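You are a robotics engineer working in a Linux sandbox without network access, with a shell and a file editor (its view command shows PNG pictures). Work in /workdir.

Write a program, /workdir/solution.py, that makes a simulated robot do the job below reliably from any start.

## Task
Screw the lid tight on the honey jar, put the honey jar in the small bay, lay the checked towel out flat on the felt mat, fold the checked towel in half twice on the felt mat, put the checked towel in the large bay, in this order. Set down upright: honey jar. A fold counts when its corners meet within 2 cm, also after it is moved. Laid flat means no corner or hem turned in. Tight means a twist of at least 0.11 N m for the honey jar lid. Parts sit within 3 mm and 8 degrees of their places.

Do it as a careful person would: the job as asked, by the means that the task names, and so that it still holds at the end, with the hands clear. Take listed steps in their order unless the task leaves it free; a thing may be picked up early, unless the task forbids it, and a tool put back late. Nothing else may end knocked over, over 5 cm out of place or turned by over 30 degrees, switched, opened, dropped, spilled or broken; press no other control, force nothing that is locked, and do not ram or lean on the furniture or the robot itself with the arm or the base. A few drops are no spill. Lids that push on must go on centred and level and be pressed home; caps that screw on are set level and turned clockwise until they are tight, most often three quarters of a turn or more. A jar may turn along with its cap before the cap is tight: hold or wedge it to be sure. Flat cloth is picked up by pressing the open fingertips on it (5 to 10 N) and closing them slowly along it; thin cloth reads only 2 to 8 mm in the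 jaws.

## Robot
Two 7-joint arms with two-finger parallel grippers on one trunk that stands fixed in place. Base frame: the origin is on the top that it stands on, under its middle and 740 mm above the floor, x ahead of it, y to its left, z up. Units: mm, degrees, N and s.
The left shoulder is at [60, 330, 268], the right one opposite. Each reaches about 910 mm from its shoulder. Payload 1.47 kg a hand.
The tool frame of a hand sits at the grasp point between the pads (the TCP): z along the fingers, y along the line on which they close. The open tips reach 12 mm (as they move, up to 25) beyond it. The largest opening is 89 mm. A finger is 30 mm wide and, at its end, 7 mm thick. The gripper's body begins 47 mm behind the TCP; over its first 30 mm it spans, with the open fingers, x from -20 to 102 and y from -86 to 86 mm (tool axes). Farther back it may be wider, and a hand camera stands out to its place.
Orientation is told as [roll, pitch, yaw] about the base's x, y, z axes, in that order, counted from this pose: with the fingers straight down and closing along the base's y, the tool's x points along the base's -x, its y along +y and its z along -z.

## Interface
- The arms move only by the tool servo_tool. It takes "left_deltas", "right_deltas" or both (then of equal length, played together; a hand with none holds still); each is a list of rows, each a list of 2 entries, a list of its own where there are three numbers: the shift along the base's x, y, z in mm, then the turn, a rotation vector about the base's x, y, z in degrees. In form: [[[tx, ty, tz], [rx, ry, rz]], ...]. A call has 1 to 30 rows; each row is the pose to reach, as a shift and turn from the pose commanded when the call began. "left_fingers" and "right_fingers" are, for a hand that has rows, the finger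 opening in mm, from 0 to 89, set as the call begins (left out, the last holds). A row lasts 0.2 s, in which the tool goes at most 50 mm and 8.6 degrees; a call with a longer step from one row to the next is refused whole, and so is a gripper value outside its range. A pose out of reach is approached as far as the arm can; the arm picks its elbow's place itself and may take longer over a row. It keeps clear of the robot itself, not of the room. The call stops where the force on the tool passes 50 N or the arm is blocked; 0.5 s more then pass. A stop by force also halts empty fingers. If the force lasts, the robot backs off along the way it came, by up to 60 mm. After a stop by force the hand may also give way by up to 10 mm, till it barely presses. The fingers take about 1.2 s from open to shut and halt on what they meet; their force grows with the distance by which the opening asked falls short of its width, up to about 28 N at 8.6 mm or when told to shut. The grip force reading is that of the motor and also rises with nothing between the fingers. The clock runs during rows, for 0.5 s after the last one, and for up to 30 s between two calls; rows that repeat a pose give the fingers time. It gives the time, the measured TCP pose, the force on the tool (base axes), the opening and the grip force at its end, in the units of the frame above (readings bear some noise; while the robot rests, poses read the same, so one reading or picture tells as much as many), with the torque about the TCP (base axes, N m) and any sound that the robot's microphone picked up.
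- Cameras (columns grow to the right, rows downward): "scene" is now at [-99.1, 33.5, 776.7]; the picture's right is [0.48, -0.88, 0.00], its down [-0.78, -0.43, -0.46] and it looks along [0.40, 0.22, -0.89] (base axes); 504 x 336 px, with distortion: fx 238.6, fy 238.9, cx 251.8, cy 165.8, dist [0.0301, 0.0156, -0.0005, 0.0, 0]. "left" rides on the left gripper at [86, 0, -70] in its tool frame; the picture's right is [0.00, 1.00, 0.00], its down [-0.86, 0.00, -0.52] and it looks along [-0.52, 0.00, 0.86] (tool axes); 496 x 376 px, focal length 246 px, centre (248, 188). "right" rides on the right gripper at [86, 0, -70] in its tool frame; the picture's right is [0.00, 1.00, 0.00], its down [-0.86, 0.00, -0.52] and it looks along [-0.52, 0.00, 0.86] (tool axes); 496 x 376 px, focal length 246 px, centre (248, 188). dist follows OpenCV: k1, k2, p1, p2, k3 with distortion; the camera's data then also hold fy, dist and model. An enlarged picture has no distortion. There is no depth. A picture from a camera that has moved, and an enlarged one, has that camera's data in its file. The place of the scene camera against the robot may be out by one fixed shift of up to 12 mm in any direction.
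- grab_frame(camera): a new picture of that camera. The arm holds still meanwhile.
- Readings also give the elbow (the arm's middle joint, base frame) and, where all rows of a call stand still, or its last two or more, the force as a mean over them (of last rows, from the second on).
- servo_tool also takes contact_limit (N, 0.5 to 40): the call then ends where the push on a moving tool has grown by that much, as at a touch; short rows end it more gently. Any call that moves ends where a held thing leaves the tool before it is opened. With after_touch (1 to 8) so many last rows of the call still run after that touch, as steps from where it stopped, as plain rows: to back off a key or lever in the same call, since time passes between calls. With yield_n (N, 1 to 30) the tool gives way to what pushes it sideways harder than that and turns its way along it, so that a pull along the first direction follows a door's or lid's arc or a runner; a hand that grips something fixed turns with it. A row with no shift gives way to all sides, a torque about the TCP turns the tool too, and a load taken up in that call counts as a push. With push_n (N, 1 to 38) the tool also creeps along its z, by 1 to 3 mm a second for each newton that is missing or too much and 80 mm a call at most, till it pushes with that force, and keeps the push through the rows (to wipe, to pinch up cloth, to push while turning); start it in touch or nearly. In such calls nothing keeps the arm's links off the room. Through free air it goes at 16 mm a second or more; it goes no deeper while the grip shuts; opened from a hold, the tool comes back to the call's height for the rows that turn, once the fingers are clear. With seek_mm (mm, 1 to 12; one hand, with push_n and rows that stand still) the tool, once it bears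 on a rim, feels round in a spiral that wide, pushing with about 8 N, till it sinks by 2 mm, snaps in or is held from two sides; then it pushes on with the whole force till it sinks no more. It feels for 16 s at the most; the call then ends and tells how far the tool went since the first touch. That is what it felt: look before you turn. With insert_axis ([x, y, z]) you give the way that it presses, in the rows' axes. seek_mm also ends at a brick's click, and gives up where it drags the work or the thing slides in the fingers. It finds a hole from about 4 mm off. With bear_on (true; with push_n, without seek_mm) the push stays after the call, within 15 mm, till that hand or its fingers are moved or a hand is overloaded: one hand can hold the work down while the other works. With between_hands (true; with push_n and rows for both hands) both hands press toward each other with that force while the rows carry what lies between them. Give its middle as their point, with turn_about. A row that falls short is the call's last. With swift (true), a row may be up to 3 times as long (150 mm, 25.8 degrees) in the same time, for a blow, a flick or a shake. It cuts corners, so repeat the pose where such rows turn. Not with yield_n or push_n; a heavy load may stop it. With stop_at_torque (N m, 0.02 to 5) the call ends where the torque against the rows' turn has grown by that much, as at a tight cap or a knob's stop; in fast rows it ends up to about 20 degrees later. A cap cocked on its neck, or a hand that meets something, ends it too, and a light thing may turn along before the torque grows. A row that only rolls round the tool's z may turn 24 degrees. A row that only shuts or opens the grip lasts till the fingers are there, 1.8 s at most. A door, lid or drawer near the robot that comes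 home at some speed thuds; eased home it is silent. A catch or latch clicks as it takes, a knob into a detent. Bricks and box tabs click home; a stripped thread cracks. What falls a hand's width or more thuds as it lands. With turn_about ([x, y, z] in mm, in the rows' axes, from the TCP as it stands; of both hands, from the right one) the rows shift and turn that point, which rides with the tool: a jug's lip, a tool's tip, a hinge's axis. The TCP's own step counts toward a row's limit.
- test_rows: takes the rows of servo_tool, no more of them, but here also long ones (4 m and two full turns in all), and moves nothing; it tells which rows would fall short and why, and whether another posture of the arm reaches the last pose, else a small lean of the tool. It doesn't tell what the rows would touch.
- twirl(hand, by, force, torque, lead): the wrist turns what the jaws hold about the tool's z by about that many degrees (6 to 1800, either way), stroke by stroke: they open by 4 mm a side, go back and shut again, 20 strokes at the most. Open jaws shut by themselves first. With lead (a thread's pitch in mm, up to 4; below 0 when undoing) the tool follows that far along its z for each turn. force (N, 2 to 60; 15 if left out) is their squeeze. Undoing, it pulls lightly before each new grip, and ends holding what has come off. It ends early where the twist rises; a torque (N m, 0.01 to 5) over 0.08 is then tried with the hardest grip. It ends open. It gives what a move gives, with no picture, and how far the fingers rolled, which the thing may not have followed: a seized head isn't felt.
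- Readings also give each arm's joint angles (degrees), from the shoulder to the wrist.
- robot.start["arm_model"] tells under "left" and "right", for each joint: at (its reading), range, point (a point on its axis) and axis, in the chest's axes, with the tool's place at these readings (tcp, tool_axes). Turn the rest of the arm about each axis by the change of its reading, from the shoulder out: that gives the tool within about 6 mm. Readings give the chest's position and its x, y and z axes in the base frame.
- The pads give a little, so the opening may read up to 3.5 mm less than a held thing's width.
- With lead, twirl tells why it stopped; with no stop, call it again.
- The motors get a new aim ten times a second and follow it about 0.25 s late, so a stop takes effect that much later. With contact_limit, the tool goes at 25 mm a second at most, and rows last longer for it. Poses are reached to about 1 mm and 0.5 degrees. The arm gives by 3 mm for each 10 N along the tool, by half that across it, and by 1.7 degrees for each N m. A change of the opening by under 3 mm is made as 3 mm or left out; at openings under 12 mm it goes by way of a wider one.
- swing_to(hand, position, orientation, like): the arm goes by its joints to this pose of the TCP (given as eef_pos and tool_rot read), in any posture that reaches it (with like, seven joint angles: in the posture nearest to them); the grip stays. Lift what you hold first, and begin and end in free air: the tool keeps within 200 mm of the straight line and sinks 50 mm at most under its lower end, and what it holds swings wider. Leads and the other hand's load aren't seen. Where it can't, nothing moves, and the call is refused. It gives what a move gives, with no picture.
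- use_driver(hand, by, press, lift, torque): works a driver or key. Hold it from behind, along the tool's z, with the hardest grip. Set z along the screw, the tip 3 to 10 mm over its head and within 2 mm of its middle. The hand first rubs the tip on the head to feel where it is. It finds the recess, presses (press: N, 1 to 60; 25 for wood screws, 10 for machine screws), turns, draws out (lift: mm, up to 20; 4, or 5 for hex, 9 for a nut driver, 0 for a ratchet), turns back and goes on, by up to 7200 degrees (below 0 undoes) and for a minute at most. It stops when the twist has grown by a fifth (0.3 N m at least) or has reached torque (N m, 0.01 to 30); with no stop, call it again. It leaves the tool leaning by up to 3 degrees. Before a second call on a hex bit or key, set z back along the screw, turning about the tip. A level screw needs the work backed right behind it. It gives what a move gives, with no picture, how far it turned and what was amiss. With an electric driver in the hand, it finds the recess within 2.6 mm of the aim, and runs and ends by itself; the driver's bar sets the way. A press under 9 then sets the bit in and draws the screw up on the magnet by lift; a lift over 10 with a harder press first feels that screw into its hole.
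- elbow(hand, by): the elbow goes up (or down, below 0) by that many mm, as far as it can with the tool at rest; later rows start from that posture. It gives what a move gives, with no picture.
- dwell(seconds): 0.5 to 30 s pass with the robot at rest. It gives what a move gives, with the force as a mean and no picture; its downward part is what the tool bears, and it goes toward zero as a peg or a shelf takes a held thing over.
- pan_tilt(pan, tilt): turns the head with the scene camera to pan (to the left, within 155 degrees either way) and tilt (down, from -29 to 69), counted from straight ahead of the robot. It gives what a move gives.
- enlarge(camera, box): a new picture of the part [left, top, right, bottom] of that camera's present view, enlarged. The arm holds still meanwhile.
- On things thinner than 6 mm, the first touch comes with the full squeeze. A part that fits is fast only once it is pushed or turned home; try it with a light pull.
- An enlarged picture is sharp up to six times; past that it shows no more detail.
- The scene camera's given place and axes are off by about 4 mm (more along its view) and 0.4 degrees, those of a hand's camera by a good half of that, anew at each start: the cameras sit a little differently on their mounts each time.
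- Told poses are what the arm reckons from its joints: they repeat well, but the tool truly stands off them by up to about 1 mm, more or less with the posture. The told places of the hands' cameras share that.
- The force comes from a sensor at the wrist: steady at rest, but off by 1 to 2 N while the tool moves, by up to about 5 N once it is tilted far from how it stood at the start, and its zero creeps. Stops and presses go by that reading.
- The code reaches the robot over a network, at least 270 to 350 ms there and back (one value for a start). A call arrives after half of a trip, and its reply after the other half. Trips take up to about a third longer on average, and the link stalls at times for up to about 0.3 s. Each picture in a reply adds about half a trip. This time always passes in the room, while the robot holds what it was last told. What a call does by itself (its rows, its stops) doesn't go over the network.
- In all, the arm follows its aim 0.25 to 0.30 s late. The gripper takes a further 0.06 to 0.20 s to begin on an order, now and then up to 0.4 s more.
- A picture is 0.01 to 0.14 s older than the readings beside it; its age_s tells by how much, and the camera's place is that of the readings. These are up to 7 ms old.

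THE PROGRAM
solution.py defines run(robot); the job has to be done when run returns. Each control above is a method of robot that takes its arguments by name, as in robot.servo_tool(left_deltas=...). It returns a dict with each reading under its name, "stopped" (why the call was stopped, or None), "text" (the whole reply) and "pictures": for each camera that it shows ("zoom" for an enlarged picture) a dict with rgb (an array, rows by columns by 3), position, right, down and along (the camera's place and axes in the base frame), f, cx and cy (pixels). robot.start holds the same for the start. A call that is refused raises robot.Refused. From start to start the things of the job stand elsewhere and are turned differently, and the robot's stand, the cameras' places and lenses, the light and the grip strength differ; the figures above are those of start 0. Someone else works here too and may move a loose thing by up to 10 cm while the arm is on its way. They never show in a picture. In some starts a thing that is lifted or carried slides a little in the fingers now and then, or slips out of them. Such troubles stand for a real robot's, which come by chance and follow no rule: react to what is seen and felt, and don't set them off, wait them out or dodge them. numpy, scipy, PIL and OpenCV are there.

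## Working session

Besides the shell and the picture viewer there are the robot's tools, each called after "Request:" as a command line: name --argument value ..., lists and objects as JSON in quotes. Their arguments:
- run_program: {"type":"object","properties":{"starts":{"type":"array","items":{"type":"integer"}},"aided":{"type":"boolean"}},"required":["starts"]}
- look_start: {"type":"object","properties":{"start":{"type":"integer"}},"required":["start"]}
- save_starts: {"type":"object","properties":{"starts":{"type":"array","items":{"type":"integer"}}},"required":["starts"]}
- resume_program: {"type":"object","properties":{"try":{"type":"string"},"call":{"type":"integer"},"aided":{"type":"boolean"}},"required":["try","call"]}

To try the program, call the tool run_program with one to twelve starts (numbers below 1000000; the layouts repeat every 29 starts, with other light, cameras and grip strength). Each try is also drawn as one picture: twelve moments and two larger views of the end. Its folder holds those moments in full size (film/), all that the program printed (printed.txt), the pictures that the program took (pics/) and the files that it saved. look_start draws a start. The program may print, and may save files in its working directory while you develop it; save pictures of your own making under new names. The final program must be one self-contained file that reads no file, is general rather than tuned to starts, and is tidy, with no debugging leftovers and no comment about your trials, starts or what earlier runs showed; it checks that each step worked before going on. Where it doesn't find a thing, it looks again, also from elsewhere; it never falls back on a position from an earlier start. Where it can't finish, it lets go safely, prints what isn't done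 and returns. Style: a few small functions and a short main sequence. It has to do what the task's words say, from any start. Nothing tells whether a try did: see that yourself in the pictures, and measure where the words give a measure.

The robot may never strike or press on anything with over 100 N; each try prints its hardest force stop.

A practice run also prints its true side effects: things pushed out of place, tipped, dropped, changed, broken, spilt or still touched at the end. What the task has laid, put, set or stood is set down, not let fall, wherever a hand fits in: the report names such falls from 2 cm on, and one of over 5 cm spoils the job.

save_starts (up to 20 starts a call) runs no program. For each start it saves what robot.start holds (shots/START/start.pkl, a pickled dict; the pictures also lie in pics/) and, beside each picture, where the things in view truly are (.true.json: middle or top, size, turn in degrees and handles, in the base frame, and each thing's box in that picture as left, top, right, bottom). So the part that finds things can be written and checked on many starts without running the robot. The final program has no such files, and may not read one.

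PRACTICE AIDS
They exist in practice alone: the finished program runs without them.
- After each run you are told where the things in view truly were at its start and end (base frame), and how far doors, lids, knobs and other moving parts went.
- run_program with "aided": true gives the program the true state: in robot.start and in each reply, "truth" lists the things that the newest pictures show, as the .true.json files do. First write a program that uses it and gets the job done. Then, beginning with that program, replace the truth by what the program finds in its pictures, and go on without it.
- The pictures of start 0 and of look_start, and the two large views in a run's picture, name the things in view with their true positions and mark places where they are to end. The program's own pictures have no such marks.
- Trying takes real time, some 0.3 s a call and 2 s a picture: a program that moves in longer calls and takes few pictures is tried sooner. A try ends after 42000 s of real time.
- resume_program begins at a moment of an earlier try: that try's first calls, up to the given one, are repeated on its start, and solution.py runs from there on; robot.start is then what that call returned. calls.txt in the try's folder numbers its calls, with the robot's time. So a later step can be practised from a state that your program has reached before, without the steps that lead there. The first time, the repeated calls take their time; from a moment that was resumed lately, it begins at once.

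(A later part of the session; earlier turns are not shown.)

View /workdir/tmp/mont0.png

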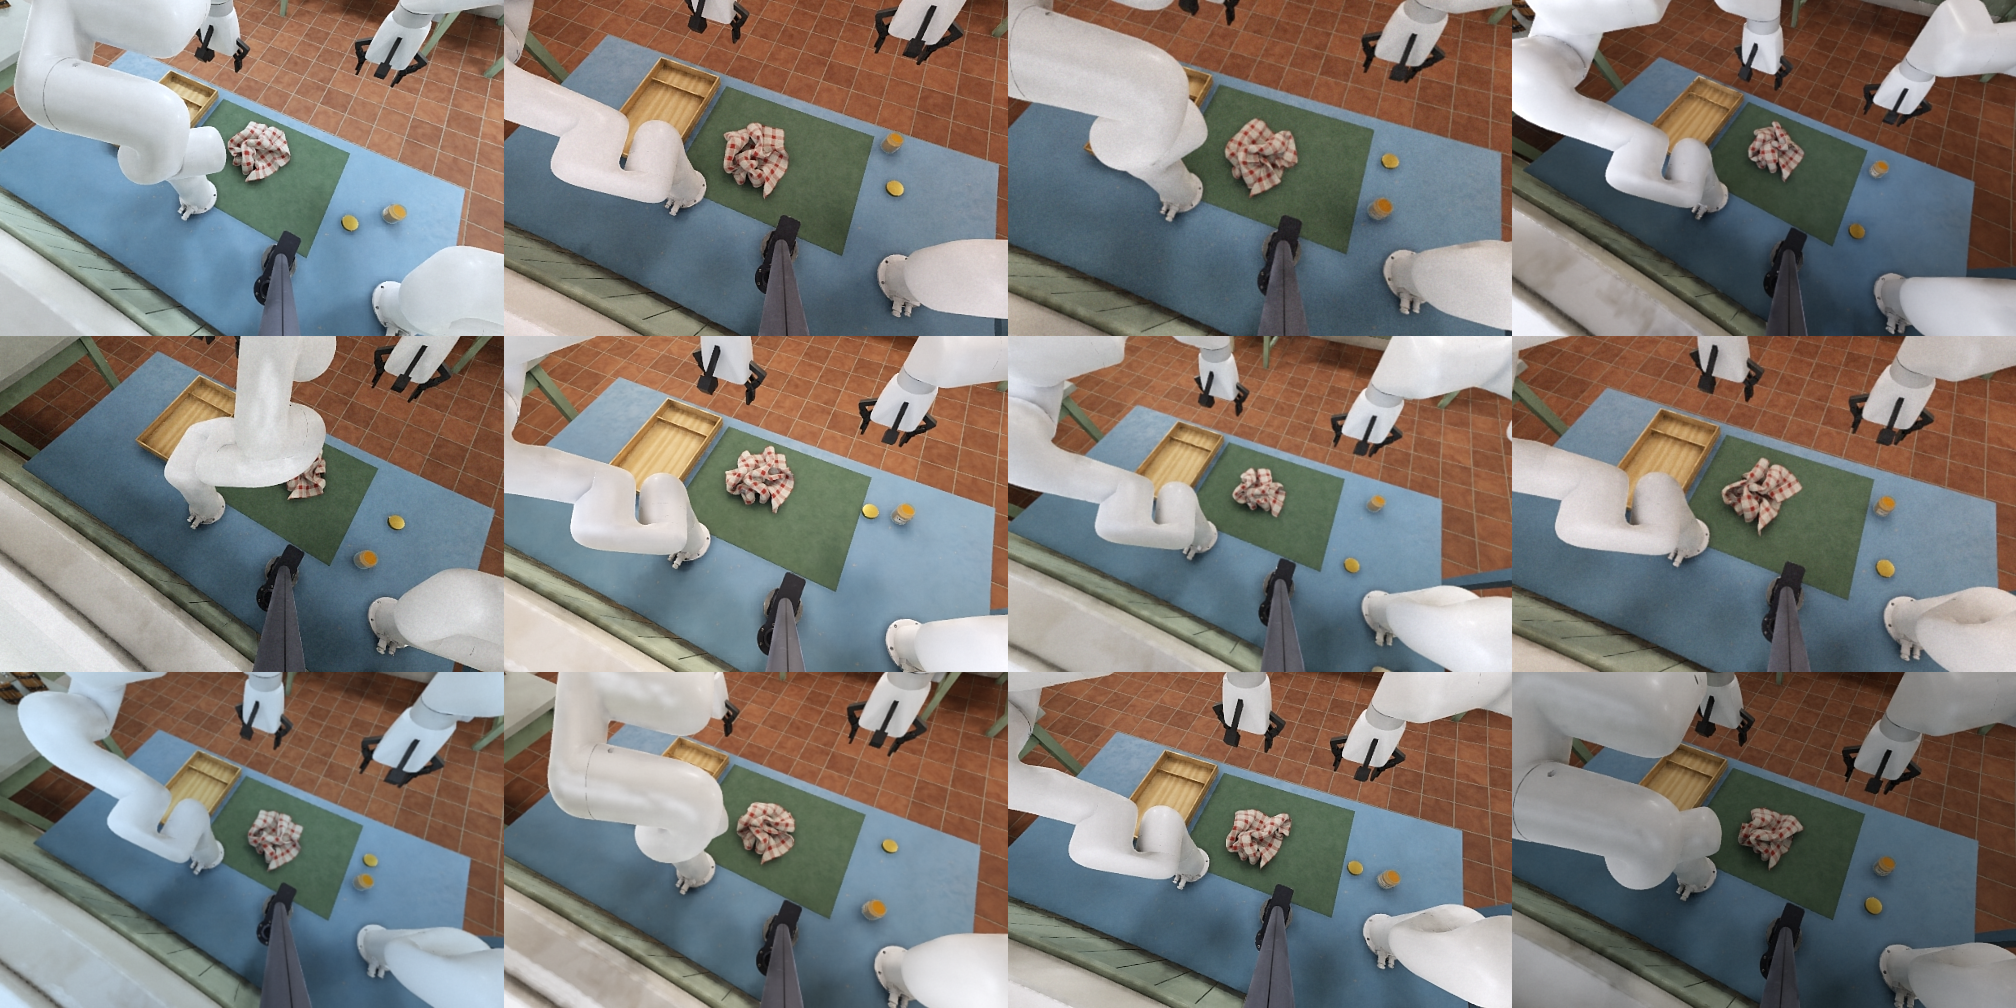

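```bash
cd /workdir; cat > solution.py <<'EOF'
import numpy as np, os, sys, time
def run(robot):
    print(os.getcwd(), sys.version, os.listdir('.'), os.cpu_count())
    print(robot.start.get('truth'))
    print([a for a in dir(robot) if not a.startswith('_')])
    r=robot.pan_tilt(pan=0,tilt=62)
    print(r['text'], list(r.keys()), list(r['pictures'].keys()))
    r=robot.grab_frame(camera='scene')
    print(r['text'], list(r.keys()), list(r['pictures'].keys()))
    r=robot.enlarge(camera='scene',box=[120,80,260,220])
    print(r['text'], {k:(v if k!='rgb' else v.shape) for k,v in r['pictures']['zoom'].items()})
    r=robot.enlarge(camera='scene',box=[290,120,374,176])
    print(r['text'], {k:(v if k!='rgb' else v.shape) for k,v in r['pictures']['zoom'].items()})
    r=robot.servo_tool(right_deltas=[[[-40*i,-20*i,-10*i],[0,0,0]] for i in range(1,10)],left_deltas=[[[-20*i,-15*i,-5*i],[0,0,0]] for i in range(1,10)])
    print(r['text'], list(r.keys()), list(r['pictures'].keys()))
    print(r.get('truth'))
    r=robot.grab_frame(camera='left')
    r=robot.grab_frame(camera='right')
    r=robot.enlarge(camera='left',box=[100,0,400,227])
    print(r['text'], {k:(v if k!='rgb' else v.shape) for k,v in r['pictures']['zoom'].items()})
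    r=robot.enlarge(camera='right',box=[100,0,400,227])
    r=robot.test_rows(right_deltas=[[[600,0,0],[0,0,0]]])
    print(r)
EOF
```

```text
(no output)
```

Request:
run_program --starts '[0]' --aided true

```text
start 0: the program ran to its end; ended at 9 s after 10 calls; force stops 0; side effects: none; picture: runs/004_start0/film.png
truly, at the start (base frame, mm): honey jar middle [308.0, -256.0, 31.0], turned 144.0 degrees; honey jar lid middle [220.0, -149.0, 6.0], turned -164.0 degrees; small bay top [427.0, 635.0, 6.0], turned 90.0 degrees; checked towel middle [311.0, 246.0, 26.0], its own corners [[180.0, 213.0, 10.0], [265.0, 282.0, 4.0], [422.0, 248.0, 7.0], [371.0, 202.0, 22.0]], 28% lying open; felt mat top [265.0, 210.0, 3.0], turned 90.0 degrees; gift tray middle [275.0, 635.0, 20.0], turned -90.0 degrees
truly, at the end (base frame, mm): honey jar middle [308.0, -256.0, 31.0], turned 144.0 degrees; honey jar lid middle [220.0, -149.0, 6.0], turned -164.0 degrees; small bay top [427.0, 635.0, 6.0], turned 90.0 degrees; checked towel middle [311.0, 246.0, 26.0], its own corners [[180.0, 213.0, 10.0], [265.0, 282.0, 4.0], [422.0, 248.0, 7.0], [371.0, 202.0, 22.0]], 28% lying open; felt mat top [265.0, 210.0, 3.0], turned 90.0 degrees; gift tray middle [275.0, 635.0, 20.0], turned -90.0 degrees; candle middle [-155.0, -290.0, 50.0], turned 70.0 degrees
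ize': [49.0, 49.0, 12.0], 'yaw': -164.0, 'tilt': 0, 'foot_top_z': [0.0, 12.0]}, {'name': 'small bay', 'top': [427.0, 635.0, 6.0], 'size': [232.0, 84.0], 'yaw': 90.0}, {'name': 'checked towel', 'centre': [311.0, 246.0, 26.0], 'corners': [[279.0, 342.0, 39.0], [180.0, 213.0, 10.0], [338.0, 117.0, 19.0], [415.0, 323.0, 17.0]], 'top_z': 84.0, 'own_corners': [[180.0, 213.0, 10.0], [265.0, 282.0, 4.0], [422.0, 248.0, 7.0], [371.0, 202.0, 22.0]], 'lies_open': 0.28}, {'name': 'felt mat', 'top': [265.0, 210.0, 3.0], 'size': [550.0, 410.0], 'yaw': 90.0}, {'name': 'gift tray', 'centre': [275.0, 635.0, 20.0], 'size': [244.0, 400.0, 40.0], 'yaw': -90.0, 'tilt': 0, 'foot_top_z': [0.0, 40.0]}, {'name': 'candle', 'centre': [-155.0, -290.0, 50.0], 'size': [50.0, 50.0, 100.0], 'yaw': 70.0, 'tilt': 0, 'foot_top_z': [0.0, 100.0]}]
1.65 times; it has an f, cx and cy of its own {'position': array([171.6, 289.5, 317. ]), 'right': array([9.0e-04, 1.0e+00, 8.2e-03]), 'down': array([ 0.8567, -0.0049,  0.5157]), 'along': array([ 0.5159,  0.0066, -0.8567]), 'f': 407.6, 'cx': 244.7, 'cy': 310.8, 'age_s': 0.041, 'rgb': (376, 496, 3)}
{'stopped': None, 'text': 'right hand would fall short: row 1 (row 1: the arm is stretched; short by 92.0 mm and 0.0 degrees; no clear posture reaches the last pose from here)', 'right hand would fall short': 'row 1 (row 1: the arm is stretched; short by 92.0 mm and 0.0 degrees; no clear posture reaches the last pose from here)', 'truth': [{'name': 'honey jar', 'centre': [308.0, -256.0, 31.0], 'size': [52.0, 51.0, 62.0], 'yaw': 144.0, 'tilt': 0, 'foot_top_z': [0.0, 62.0]}, {'name': 'honey jar lid', 'centre': [220.0, -149.0, 6.0], 'size': [49.0, 49.0, 12.0], 'yaw': -164.0, 'tilt': 0, 'foot_top_z': [0.0, 12.0]}, {'name': 'small bay', 'top': [427.0, 635.0, 6.0], 'size': [232.0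, 84.0], 'yaw': 90.0}, {'name': 'checked towel', 'centre': [311.0, 246.0, 26.0], 'corners': [[279.0, 342.0, 39.0], [180.0, 213.0, 10.0], [338.0, 117.0, 19.0], [415.0, 323.0, 17.0]], 'top_z': 84.0, 'own_corners': [[180.0, 213.0, 10.0], [265.0, 282.0, 4.0], [422.0, 248.0, 7.0], [371.0, 202.0, 22.0]], 'lies_open': 0.28}, {'name': 'felt mat', 'top': [265.0, 210.0, 3.0], 'size': [550.0, 410.0], 'yaw': 90.0}, {'name': 'gift tray', 'centre': [275.0, 635.0, 20.0], 'size': [244.0, 400.0, 40.0], 'yaw': -90.0, 'tilt': 0, 'foot_top_z': [0.0, 40.0]}, {'name': 'candle', 'centre': [-155.0, -290.0, 50.0], 'size': [50.0, 50.0, 100.0], 'yaw': 70.0, 'tilt': 0, 'foot_top_z': [0.0, 100.0]}], 'pictures': {}}
```

```bash
cd /workdir; ls -R runs/004_start0; cat runs/004_start0/calls.txt; cut -c1-600 runs/004_start0/printed.txt
```

```text
runs/004_start0:
calls.txt
film
film.png
pics
printed.txt
solution.py

runs/004_start0/film:
00_0s.png
01_0s.png
02_2s.png
03_2s.png
04_2s.png
05_2s.png
06_7s.png
07_7s.png
08_7s.png
09_7s.png
10_9s.png
11_9s.png

runs/004_start0/pics:
000_left.json
000_left.png
000_right.json
000_right.png
000_scene.json
000_scene.png
002_scene.json
002_scene.png
003_zoom.json
003_zoom.png
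004_zoom.json
004_zoom.png
006_left.json
006_left.png
008_right.json
008_right.png
009_zoom.json
009_zoom.png
010_zoom.json
010_zoom.png
1 1.6 s pan_tilt
2 1.9 s grab_frame
3 2.4 s enlarge
4 2.9 s enlarge
5 6.6 s servo_tool
6 6.9 s grab_frame
7 7.4 s grab_frame
8 7.9 s enlarge
9 8.4 s enlarge
10 9.0 s test_rows
/workdir/runs/004_start0 3.13.15 (main, Aug  5 2026, 12:25:43) [GCC 15.3.0] ['.link', 'solution.py', 'printed.txt', 'pics'] 2
[{'name': 'honey jar', 'centre': [308.0, -256.0, 31.0], 'size': [52.0, 51.0, 62.0], 'yaw': 144.0, 'tilt': 0, 'foot_top_z': [0.0, 62.0]}, {'name': 'honey jar lid', 'centre': [220.0, -149.0, 6.0], 'size': [49.0, 49.0, 12.0], 'yaw': -164.0, 'tilt': 0, 'foot_top_z': [0.0, 12.0]}, {'name': 'small bay', 'top': [427.0, 635.0, 6.0], 'size': [232.0, 84.0], 'yaw': 90.0}, {'name': 'checked towel', 'centre': [311.0, 246.0, 26.0], 'corners': [[279.0, 342.0, 39.0], [180.0, 213.0, 10.0], [338.0, 117.0, 19.0], [415.0, 323.0, 17.0]], 'top_z': 84.0, 'own_corners': [[180.0, 213.0, 10.0], [265.0, 282.0, 4.0], [42
['Refused', 'start']
time: 1.6
left_eef_pos: [394.5, 402.2, 279.9]
left_tool_rot: [0.0, 0.0, 0.0]
left_force: [0.0, 0.0, 0.0]
left_ft_torque: [0.01, 0.0, 0.0]
left_gripper_width: 88.7
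left_grasp_force: 0.1
left_joint angles: [-40.2, -29.2, 23.0, 133.4, 11.3, 74.1, 157.0]
left_elbow: [-4.0, 249.1, 547.0]
right_eef_pos: [525.4, -11.1, 303.0]
right_tool_rot: [-0.1, -0.2, -0.1]
right_force: [0.0, 0.0, 0.0]
right_ft_torque: [-0.01, 0.0, 0.0]
right_gripper_width: 88.7
right_grasp_force: 0.0
right_joint angles: [14.4, 18.6, 24.9, 82.6, -8.1, 80.4, -140.3]
right_elbow: [189.0, -274.1, 529.9]
chest position: [-0.2, -0.0, 267.8]
chest axes: [[1.0, 0.0, 0.0], [0.0, 1.0, 0.0], [0.0, 0.0, 1.0]]
head pan, tilt: [0.1, 61.9] ['stopped', 'text', 'time', 'left_eef_pos', 'left_tool_rot', 'left_force', 'left_ft_torque', 'left_gripper_width', 'left_grasp_force', 'left_joint angles', 'left_elbow', 'right_eef_pos', 'right_tool_rot', 'right_force', 'right_ft_torque', 'right_gripper_width', 'right_grasp_force', 'right_joint angles', 'right_elbow', 'chest position', 'chest axes', 'head pan, tilt', 'truth', 'pictures'] []
taken ['stopped', 'text', 'taken', 'truth', 'pictures'] ['scene']
2.38 times; it has an f, cx and cy of its own {'position': array([-8.940e+01,  1.000e-01,  7.777e+02]), 'right': array([ 0.0014, -1.    ,  0.    ]), 'down': array([-0.8825, -0.0012, -0.4704]), 'along': array([ 4.704e-01,  6.000e-04, -8.825e-01]), 'f': 568.1, 'cx': 397.4, 'cy': 202.9, 'age_s': 0.04, 'rgb': (332, 504, 3)}
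5.94 times; it has an f, cx and cy of its own {'position': array([-8.940e+01,  1.000e-01,  7.777e+02]), 'right': array([ 0.0014, -1.    ,  0.    ]), 'down': array([-0.8825, -0.0012, -0.4704]), 'along': array([ 4.704e-01,  6.000e-04, -8.825e-01]), 'f': 1417.9, 'cx': -221.5, 'cy': 271.3, 'age_s': 0.04, 'rgb': (332, 504, 3)}
time: 6.6
left_eef_pos: [256.9, 289.6, 246.1]
left_tool_rot: [0.4, 0.2, -0.1]
left_force: [-0.2, 0.2, -0.3]
left_ft_torque: [-0.03, -0.03, 0.0]
left_gripper_width: 88.7
left_grasp_force: 0.0
left_joint angles: [-27.3, -66.8, 25.6, 155.5, 23.0, 89.2, 163.0]
left_elbow: [-151.8, 194.8, 427.0]
left hand out of reach, approached as far as the arm can: row 9 (row 9: the arm would meet the robot's body; short by 16.0 mm and 0.0 degrees)
right_eef_pos: [225.7, -161.0, 227.8]
right_tool_rot: [0.1, -0.7, -0.1]
right_force: [0.3, -0.3, -0.4]
right_ft_torque: [0.03, 0.04, 0.0]
right_gripper_width: 88.7
right_grasp_force: 0.0
right_joint angles: [21.2, -53.6, 19.5, 156.0, 15.8, 75.8, -150.6]
right_elbow: [-139.2, -388.0, 482.0]
left joints allow a turn about the tool's z of: [360.0, -30.0]
right joints allow a turn about the tool's z of: [240.0, -120.0]
the left forearm leant on something, up to 36 N
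chest position: [-0.2, -0.0, 267.8]
chest axes: [[1.0, 0.0, 0.0], [0.0, 1.0, 0.0], [0.0, 0.0, 1.0]]
head pan, tilt: [0.1, 61.9]
hardest press of base, trunk or arm so far: 31 N
stops so far: 1
stopped in row 9 (left hand): the arm was blocked (forearm on something outside); the commanded pose is now the measured one ['stopped', 'text', 'time', 'left_eef_pos', 'left_tool_rot', 'left_force', 'left_ft_torque', 'left_gripper_width', 'left_grasp_force', 'left_joint angles', 'left_elbow', 'left hand out of reach, approached as far as the arm can', 'right_eef_pos', 'right_tool_rot', 'right_force', 'right_ft_torque', 'right_gripper_width', 'right_grasp_force', 'right_joint angles', 'right_elbow', "left joints allow a turn about the tool's z of", "right joints allow a turn about the tool's z
[{'name': 'honey jar', 'centre': [308.0, -256.0, 31.0], 'size': [52.0, 51.0, 62.0], 'yaw': 144.0, 'tilt': 0, 'foot_top_z': [0.0, 62.0]}, {'name': 'honey jar lid', 'centre': [220.0, -149.0, 6.0], 'size': [49.0, 49.0, 12.0], 'yaw': -164.0, 'tilt': 0, 'foot_top_z': [0.0, 12.0]}, {'name': 'small bay', 'top': [427.0, 635.0, 6.0], 'size': [232.0, 84.0], 'yaw': 90.0}, {'name': 'checked towel', 'centre': [311.0, 246.0, 26.0], 'corners': [[279.0, 342.0, 39.0], [180.0, 213.0, 10.0], [338.0, 117.0, 19.0], [415.0, 323.0, 17.0]], 'top_z': 84.0, 'own_corners': [[180.0, 213.0, 10.0], [265.0, 282.0, 4.0], [42
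1.65 times; it has an f, cx and cy of its own {'position': array([171.6, 289.5, 317. ]), 'right': array([9.0e-04, 1.0e+00, 8.2e-03]), 'down': array([ 0.8567, -0.0049,  0.5157]), 'along': array([ 0.5159,  0.0066, -0.8567]), 'f': 407.6, 'cx': 244.7, 'cy': 310.8, 'age_s': 0.041, 'rgb': (376, 496, 3)}
{'stopped': None, 'text': 'right hand would fall short: row 1 (row 1: the arm is stretched; short by 92.0 mm and 0.0 degrees; no clear posture reaches the last pose from here)', 'right hand would fall short': 'row 1 (row 1: the arm is stretched; short by 92.0 mm and 0.0 degrees; no clear posture reaches the last pose from here)', 'truth': [{'name': 'honey jar', 'centre': [308.0, -256.0, 31.0], 'size': [52.0, 51.0, 62.0], 'yaw': 144.0, 'tilt': 0, 'foot_top_z': [0.0, 62.0]}, {'name': 'honey jar lid', 'centre': [220.0, -149.0, 6.0], 'size': [49.0, 49.0, 12.0], 'yaw': -164.0, 'tilt': 0, 'foot_top_
```

View /workdir/runs/004_start0/film.png

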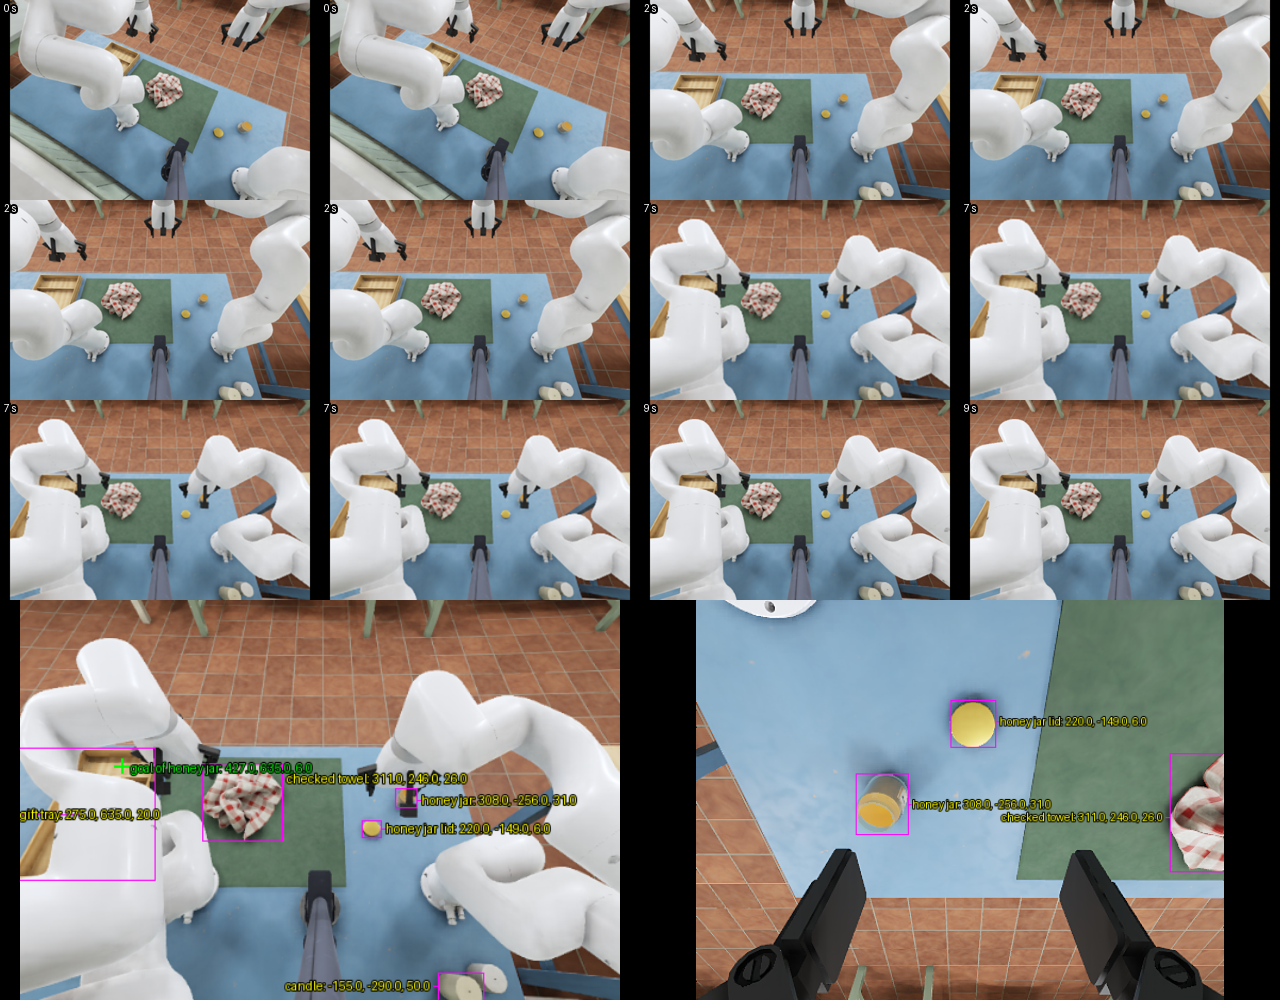

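```bash
cd /workdir; cat > mont.py <<'EOF'
import sys
from PIL import Image, ImageDraw
def mont(files,out,cols=3,scale=1.0):
    ims=[Image.open(f).convert('RGB') for f in files]
    ims=[im.resize((int(im.width*scale),int(im.height*scale)),Image.LANCZOS) if scale!=1 else im for im in ims]
    W=max(i.width for i in ims);H=max(i.height for i in ims)
    rows=(len(ims)+cols-1)//cols
    m=Image.new('RGB',(W*cols,H*rows))
    d=ImageDraw.Draw(m)
    for i,im in enumerate(ims):
        m.paste(im,((i%cols)*W,(i//cols)*H))
        t='/'.join(files[i].split('/')[-3:]).replace('/pics','')
        d.rectangle([(i%cols)*W,(i//cols)*H,(i%cols)*W+6*len(t)+4,(i//cols)*H+12],fill=(0,0,0))
        d.text(((i%cols)*W+2,(i//cols)*H),t,fill=(255,255,0))
    m.save(out)
if __name__=='__main__':
    mont(sys.argv[4:],sys.argv[1],int(sys.argv[2]),float(sys.argv[3]))
EOF
python3 mont.py tmp/a.png 3 1.3 runs/004_start0/pics/0{02,03,04,06,09,10}*.png
```

```text
(no output)
```

View /workdir/tmp/a.png

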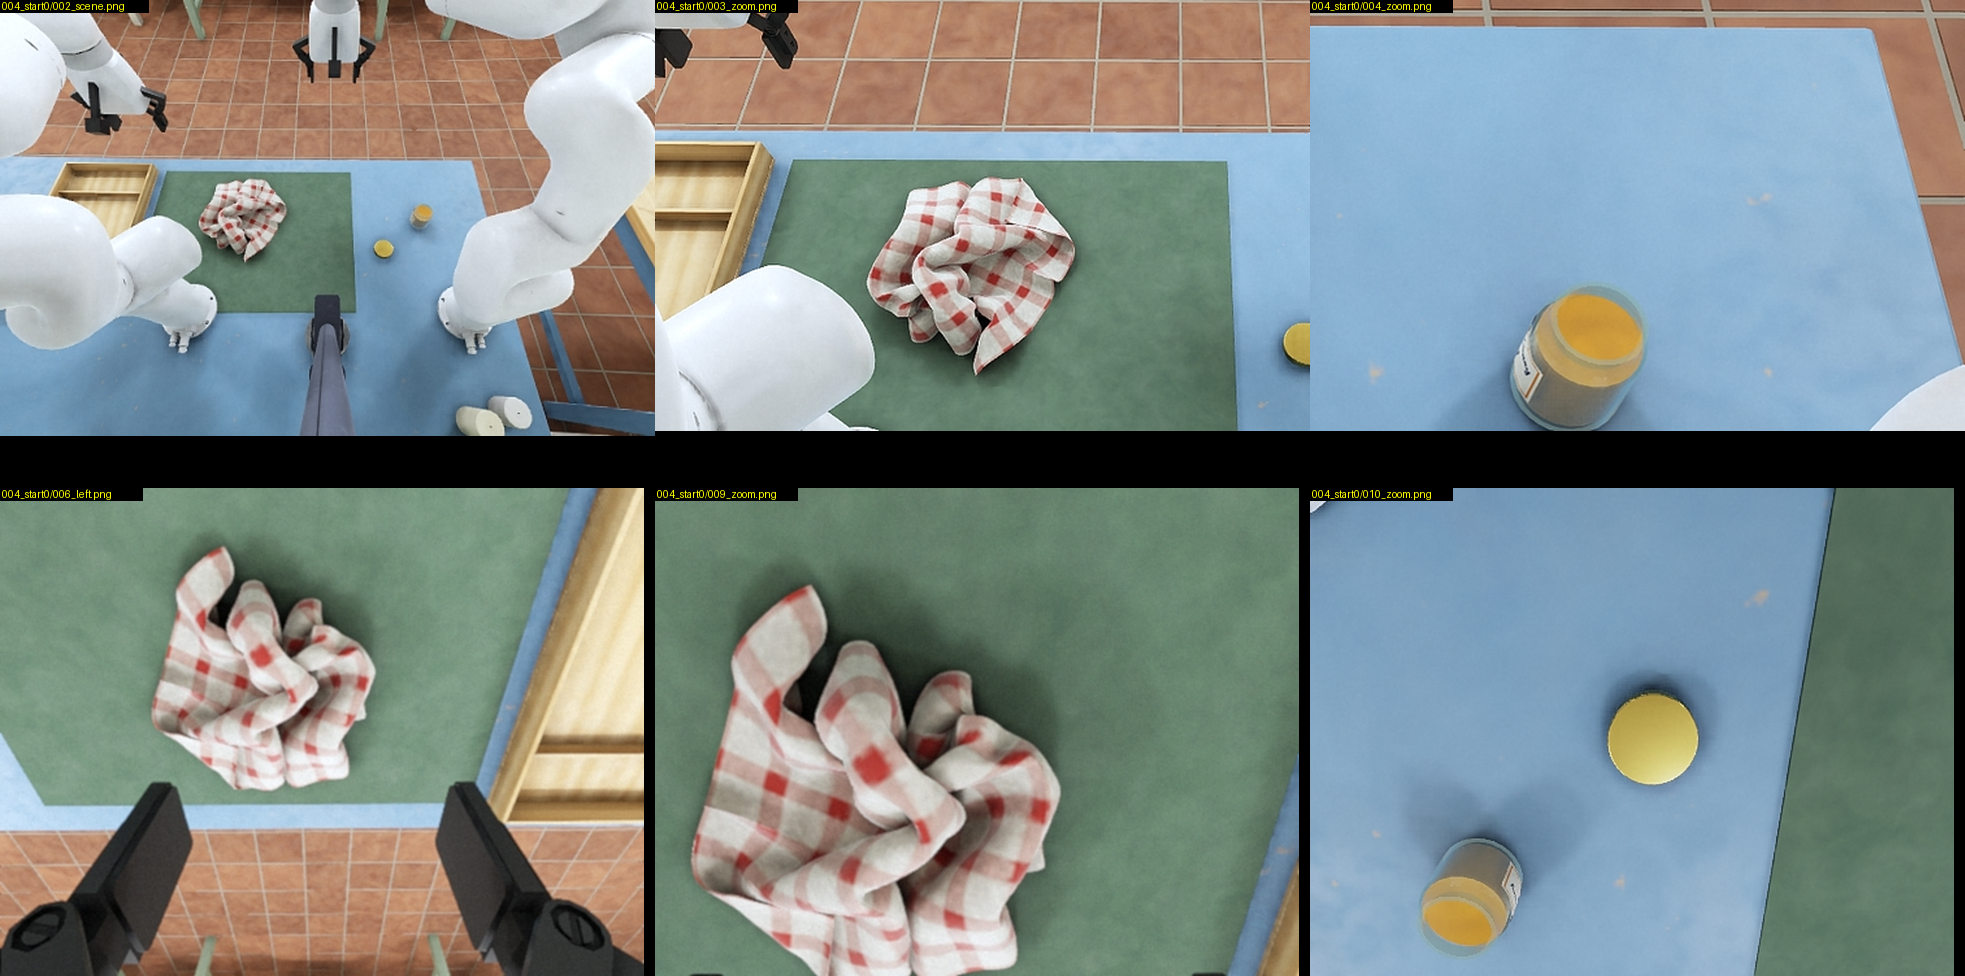

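```bash
cd /workdir; cat > kin.py <<'EOF'
import numpy as np, pickle
from scipy.spatial.transform import Rotation as Rot
from scipy.optimize import least_squares
DOWN=np.diag([-1.,1,-1])
def rot(roll=0,pitch=0,yaw=0): return Rot.from_euler('xyz',[roll,pitch,yaw],degrees=True).as_matrix()@DOWN
def rpy(R): return Rot.from_matrix(R@DOWN).as_euler('xyz',degrees=True)
class Chain:
    def __init__(s,start,hand):
        m=start['arm_model'][hand]
        s.at=np.array(m['at']);s.rng=np.array(m['range']);c=np.array(start['chest position'])
        s.pt=np.array(m['point'])+c;s.ax=np.array(m['axis']);s.ax/=np.linalg.norm(s.ax,axis=1)[:,None]
        s.tcp=np.array(m['tcp'])+c;s.R=np.array(m['tool_axes']).T
    def fk(s,q):
        R=np.eye(3);t=np.zeros(3);pts=[];axs=[]
        for i in range(7):
            pts.append(R@s.pt[i]+t);axs.append(R@s.ax[i])
            Q=Rot.from_rotvec(s.ax[i]*np.radians(q[i]-s.at[i])).as_matrix()
            t=t+R@(s.pt[i]-Q@s.pt[i]);R=R@Q
        return R@s.tcp+t,R@s.R,np.array(pts),np.array(axs)
    def ik(s,p,R,q0,w3=0.02,w=0.002):
        def f(q):
            a,B,_,_=s.fk(q)
            return np.r_[a-p,np.degrees(Rot.from_matrix(B@R.T).as_rotvec())*3,w3*(q[2]-q0[2]),w*(q-q0)]
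        r=least_squares(f,np.clip(q0,s.rng[:,0]+3,s.rng[:,1]-3),bounds=(s.rng[:,0]+2,s.rng[:,1]-2))
        return r.x,np.linalg.norm(r.fun[:6])
if __name__=='__main__':
    np.set_printoptions(precision=1,suppress=True,linewidth=150)
    st=pickle.load(open('shots/0/start.pkl','rb'))
    for h in ('left','right'):
        c=Chain(st,h)
        p,R,pts,axs=c.fk(np.zeros(7));print(h,p,rpy(R));print(np.c_[pts,axs])
    for s in range(29):
        st=pickle.load(open(f'shots/{s}/start.pkl','rb'))
        print(s,st['left_joint angles'],st['left_elbow'],st['right_joint angles'],st['right_elbow'])
EOF
python3 kin.py
cat > solution.py <<'EOF'
import numpy as np
def run(robot):
    for pan,tilt in [(90,40),(150,40),(150,5),(-150,40),(-150,5),(-90,40)]:
        r=robot.pan_tilt(pan=pan,tilt=tilt)
        r=robot.grab_frame(camera='scene')
EOF
```

```text
left [ -41.2  330.1 1149.9] [180.  -0.  -0.]
[[  59.8  330.   267.8    0.     0.    -1. ]
 [  59.8  330.   267.8   -0.     1.     0. ]
 [  59.9  330.   560.8   -0.    -0.    -1. ]
 [ 112.4  330.   560.8   -0.     1.    -0. ]
 [  34.9  330.   903.2   -0.    -0.    -1. ]
 [  34.9  330.   903.2   -0.     1.    -0. ]
 [ -41.2  330.  1000.1    0.    -0.    -1. ]]
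right [ -41.4 -329.9 1150.2] [180.   0.  -0.]
[[  59.8 -330.   267.8    0.     0.     1. ]
 [  59.8 -330.   267.8   -0.     1.     0. ]
 [  59.8 -330.   560.9   -0.    -0.     1. ]
 [ 112.2 -330.   560.9   -0.     1.    -0. ]
 [  34.7 -330.   903.4    0.     0.     1. ]
 [  34.7 -330.   903.4   -0.     1.    -0. ]
 [ -41.3 -330.  1000.4    0.     0.     1. ]]
0 [-40.2, -29.2, 23.0, 133.4, 11.3, 74.1, 157.0] [-4.0, 249.1, 547.0] [14.4, 18.6, 24.9, 82.6, -8.1, 80.4, -140.4] [189.0, -274.1, 529.9]
1 [71.2, -48.5, -53.7, 127.2, -37.2, 87.2, -148.8] [36.0, 531.9, 485.9] [23.2, 1.7, 6.3, 99.9, -0.2, 78.3, -150.4] [114.1, -301.1, 559.1]
2 [-56.5, -27.6, 43.3, 122.1, 19.0, 79.2, 159.7] [34.0, 224.9, 545.0] [30.3, -4.4, 0.0, 115.6, 0.0, 68.8, -149.7] [86.0, -315.0, 564.1]
3 [65.2, -45.8, -38.1, 130.7, -26.2, 88.5, -142.7] [14.1, 508.0, 502.1] [28.8, -0.7, 4.0, 112.2, 0.1, 68.6, -147.2] [101.0, -302.9, 562.0]
4 [-101.3, -56.1, 48.3, 118.9, 39.4, 102.3, 120.7] [142.0, 118.0, 460.0] [15.2, 19.6, 25.4, 80.7, -8.5, 81.6, -139.4] [192.1, -271.1, 528.0]
5 [55.8, -46.6, -31.6, 128.6, -22.4, 93.2, -148.4] [-20.1, 496.1, 502.0] [29.9, 0.6, 3.8, 110.7, 0.0, 68.8, -146.2] [106.2, -299.1, 560.0]
6 [61.1, -43.7, -45.4, 126.3, -29.5, 87.8, -153.9] [7.9, 501.9, 505.0] [35.3, -10.6, 4.0, 113.0, 0.7, 77.5, -141.0] [56.0, -328.0, 566.1]
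7 [64.3, -46.2, -36.9, 129.1, -25.5, 90.9, -143.4] [9.0, 508.0, 501.1] [42.9, -12.9, -4.2, 118.4, -1.0, 74.4, -141.0] [51.8, -342.1, 565.0]
8 [79.6, -50.6, -43.8, 126.6, -32.4, 93.8, -134.2] [59.1, 535.2, 483.2] [40.5, -12.9, -2.1, 111.2, -0.5, 81.7, -141.4] [51.1, -341.0, 565.1]
9 [-55.8, -33.7, 32.9, 131.0, 17.9, 78.7, 148.9] [13.0, 210.0, 535.8] [27.5, 7.3, 11.9, 89.8, -1.5, 83.1, -140.6] [133.0, -280.1, 551.9]
10 [67.3, -40.5, -28.3, 127.2, -18.0, 89.8, -134.8] [23.0, 483.2, 520.9] [39.6, -12.7, -1.3, 119.5, -0.3, 73.4, -141.5] [49.9, -339.0, 564.9]
11 [-40.3, -35.3, 28.1, 132.5, 16.0, 79.9, 160.3] [-24.0, 225.9, 534.0] [36.3, -8.8, 4.0, 115.6, 0.6, 73.2, -139.9] [63.1, -323.0, 565.8]
12 [-89.1, 47.3, 113.3, 116.7, -42.4, 87.5, -144.3] [111.1, 530.0, 481.9] [36.9, -8.6, 3.7, 110.8, 0.5, 77.9, -139.6] [64.0, -322.0, 566.0]
13 [75.6, -39.7, -44.8, 128.0, -27.0, 83.3, -138.4] [55.8, 493.0, 517.1] [37.0, -8.3, 3.6, 116.8, 0.6, 71.6, -139.6] [66.0, -321.9, 565.8]
14 [64.8, -46.3, -35.7, 125.5, -25.0, 94.5, -143.4] [10.0, 508.0, 501.0] [35.2, -10.0, 4.2, 109.5, 0.7, 80.5, -140.6] [58.1, -325.9, 566.0]
15 [-39.6, -38.9, 22.7, 132.6, 14.1, 84.3, 157.0] [-40.0, 221.1, 526.8] [30.9, 16.7, 9.1, 80.1, -2.6, 83.4, -140.1] [170.9, -254.1, 534.0]
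16 [56.5, -45.7, -33.2, 131.8, -23.0, 88.9, -147.6] [-15.0, 495.0, 503.9] [37.6, -7.7, 3.4, 115.4, 0.5, 72.2, -139.1] [68.0, -319.9, 565.1]
17 [79.5, -50.2, -44.3, 127.5, -32.7, 92.6, -134.3] [59.1, 533.9, 484.1] [25.8, -3.2, 5.3, 111.8, 0.3, 71.5, -148.9] [90.2, -310.0, 563.0]
18 [53.0, -26.9, -42.4, 126.6, -18.4, 74.8, -161.1] [29.1, 430.0, 547.1] [36.9, -11.8, 1.5, 107.4, 0.3, 84.3, -141.6] [51.9, -334.1, 565.9]
19 [-37.4, -34.3, 21.5, 129.6, 12.0, 82.9, 159.1] [-27.1, 238.8, 537.9] [37.4, -11.0, 1.7, 117.0, 0.3, 74.0, -141.0] [55.1, -332.0, 566.1]
20 [82.1, -46.2, -45.0, 123.2, -30.8, 92.7, -134.2] [71.0, 519.0, 498.1] [37.5, -11.3, 1.5, 109.3, 0.2, 81.9, -141.0] [55.0, -331.9, 566.1]
21 [69.1, -35.5, -41.0, 127.8, -22.4, 81.2, -142.6] [42.9, 471.0, 529.9] [39.3, -12.1, -0.5, 115.7, -0.1, 76.4, -141.2] [51.9, -337.0, 566.1]
22 [-37.9, -39.5, 10.1, 126.8, 6.6, 92.3, 150.3] [-49.8, 232.9, 527.1] [30.4, 9.9, 10.9, 86.1, -1.9, 84.2, -138.6] [142.1, -269.9, 548.2]
23 [-54.2, -23.2, 28.7, 129.8, 11.6, 71.2, 148.8] [38.0, 255.8, 554.9] [43.5, 3.2, 4.9, 99.8, -0.3, 77.1, -131.5] [106.0, -280.0, 557.9]
24 [-42.7, -29.5, 22.1, 123.3, 10.8, 84.5, 155.6] [-1.1, 246.0, 547.2] [28.0, 7.0, 11.1, 89.3, -1.4, 84.0, -140.7] [132.0, -279.9, 553.1]
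25 [76.7, -24.6, -53.7, 122.3, -20.4, 73.9, -148.5] [80.0, 431.1, 547.2] [60.3, -23.3, -21.8, 118.7, -8.5, 83.1, -138.8] [42.0, -400.9, 555.9]
26 [68.1, -25.8, -57.6, 119.6, -22.2, 75.9, -161.0] [63.0, 441.0, 544.0] [36.4, -6.9, -7.2, 115.6, -0.9, 71.3, -150.5] [77.1, -326.1, 564.7]
27 [-44.7, -26.9, 30.4, 130.8, 13.9, 73.5, 158.9] [13.0, 245.9, 549.9] [12.5, 11.0, 24.0, 97.9, -4.7, 72.1, -142.4] [156.1, -286.8, 546.1]
28 [65.2, -43.6, -35.2, 122.6, -23.8, 94.9, -144.2] [16.1, 498.0, 510.1] [37.9, -11.0, 1.3, 113.7, 0.2, 77.3, -140.8] [55.9, -331.9, 566.0]
```

Request:
run_program --starts '[3]'

```text
start 3: the program ran to its end; ended at 15 s after 12 calls; force stops 0; side effects: none; picture: runs/005_start3/film.png
truly, at the start (base frame, mm): honey jar middle [442.0, -174.0, 31.0], turned -157.0 degrees; honey jar lid middle [188.0, -174.0, 6.0], turned -61.0 degrees; small bay top [477.0, 585.0, 6.0], turned 90.0 degrees; checked towel middle [339.0, 221.0, 26.0], its own corners [[237.0, 115.0, 5.0], [281.0, 251.0, 4.0], [437.0, 284.0, 4.0], [399.0, 149.0, 22.0]], 25% lying open; felt mat top [315.0, 160.0, 3.0], turned 90.0 degrees; large bay top [280.0, 585.0, 6.0], turned 90.0 degrees; gift tray middle [325.0, 585.0, 20.0], turned -90.0 degrees
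truly, at the end (base frame, mm): honey jar middle [442.0, -174.0, 31.0], turned -157.0 degrees; small bay top [477.0, 585.0, 6.0], turned 90.0 degrees; checked towel middle [339.0, 221.0, 26.0], its own corners [[237.0, 115.0, 5.0], [281.0, 251.0, 4.0], [437.0, 284.0, 4.0], [399.0, 149.0, 22.0]], 25% lying open; felt mat top [315.0, 160.0, 3.0], turned 90.0 degrees; large bay top [280.0, 585.0, 6.0], turned 90.0 degrees; gift tray middle [325.0, 585.0, 20.0], turned -90.0 degrees
```

```bash
cd /workdir; python3 mont.py tmp/a.png 3 1.2 $(ls runs/005_start3/pics/0*_scene.png | tail -6); grep -h -o '"name": "large bay"[^}]*' shots/3/pics/*.true.json | head -1
```

```text
"name": "large bay", "top": [280.0, 585.0, 6.0], "size": [232.0, 298.0], "yaw": 90.0
```

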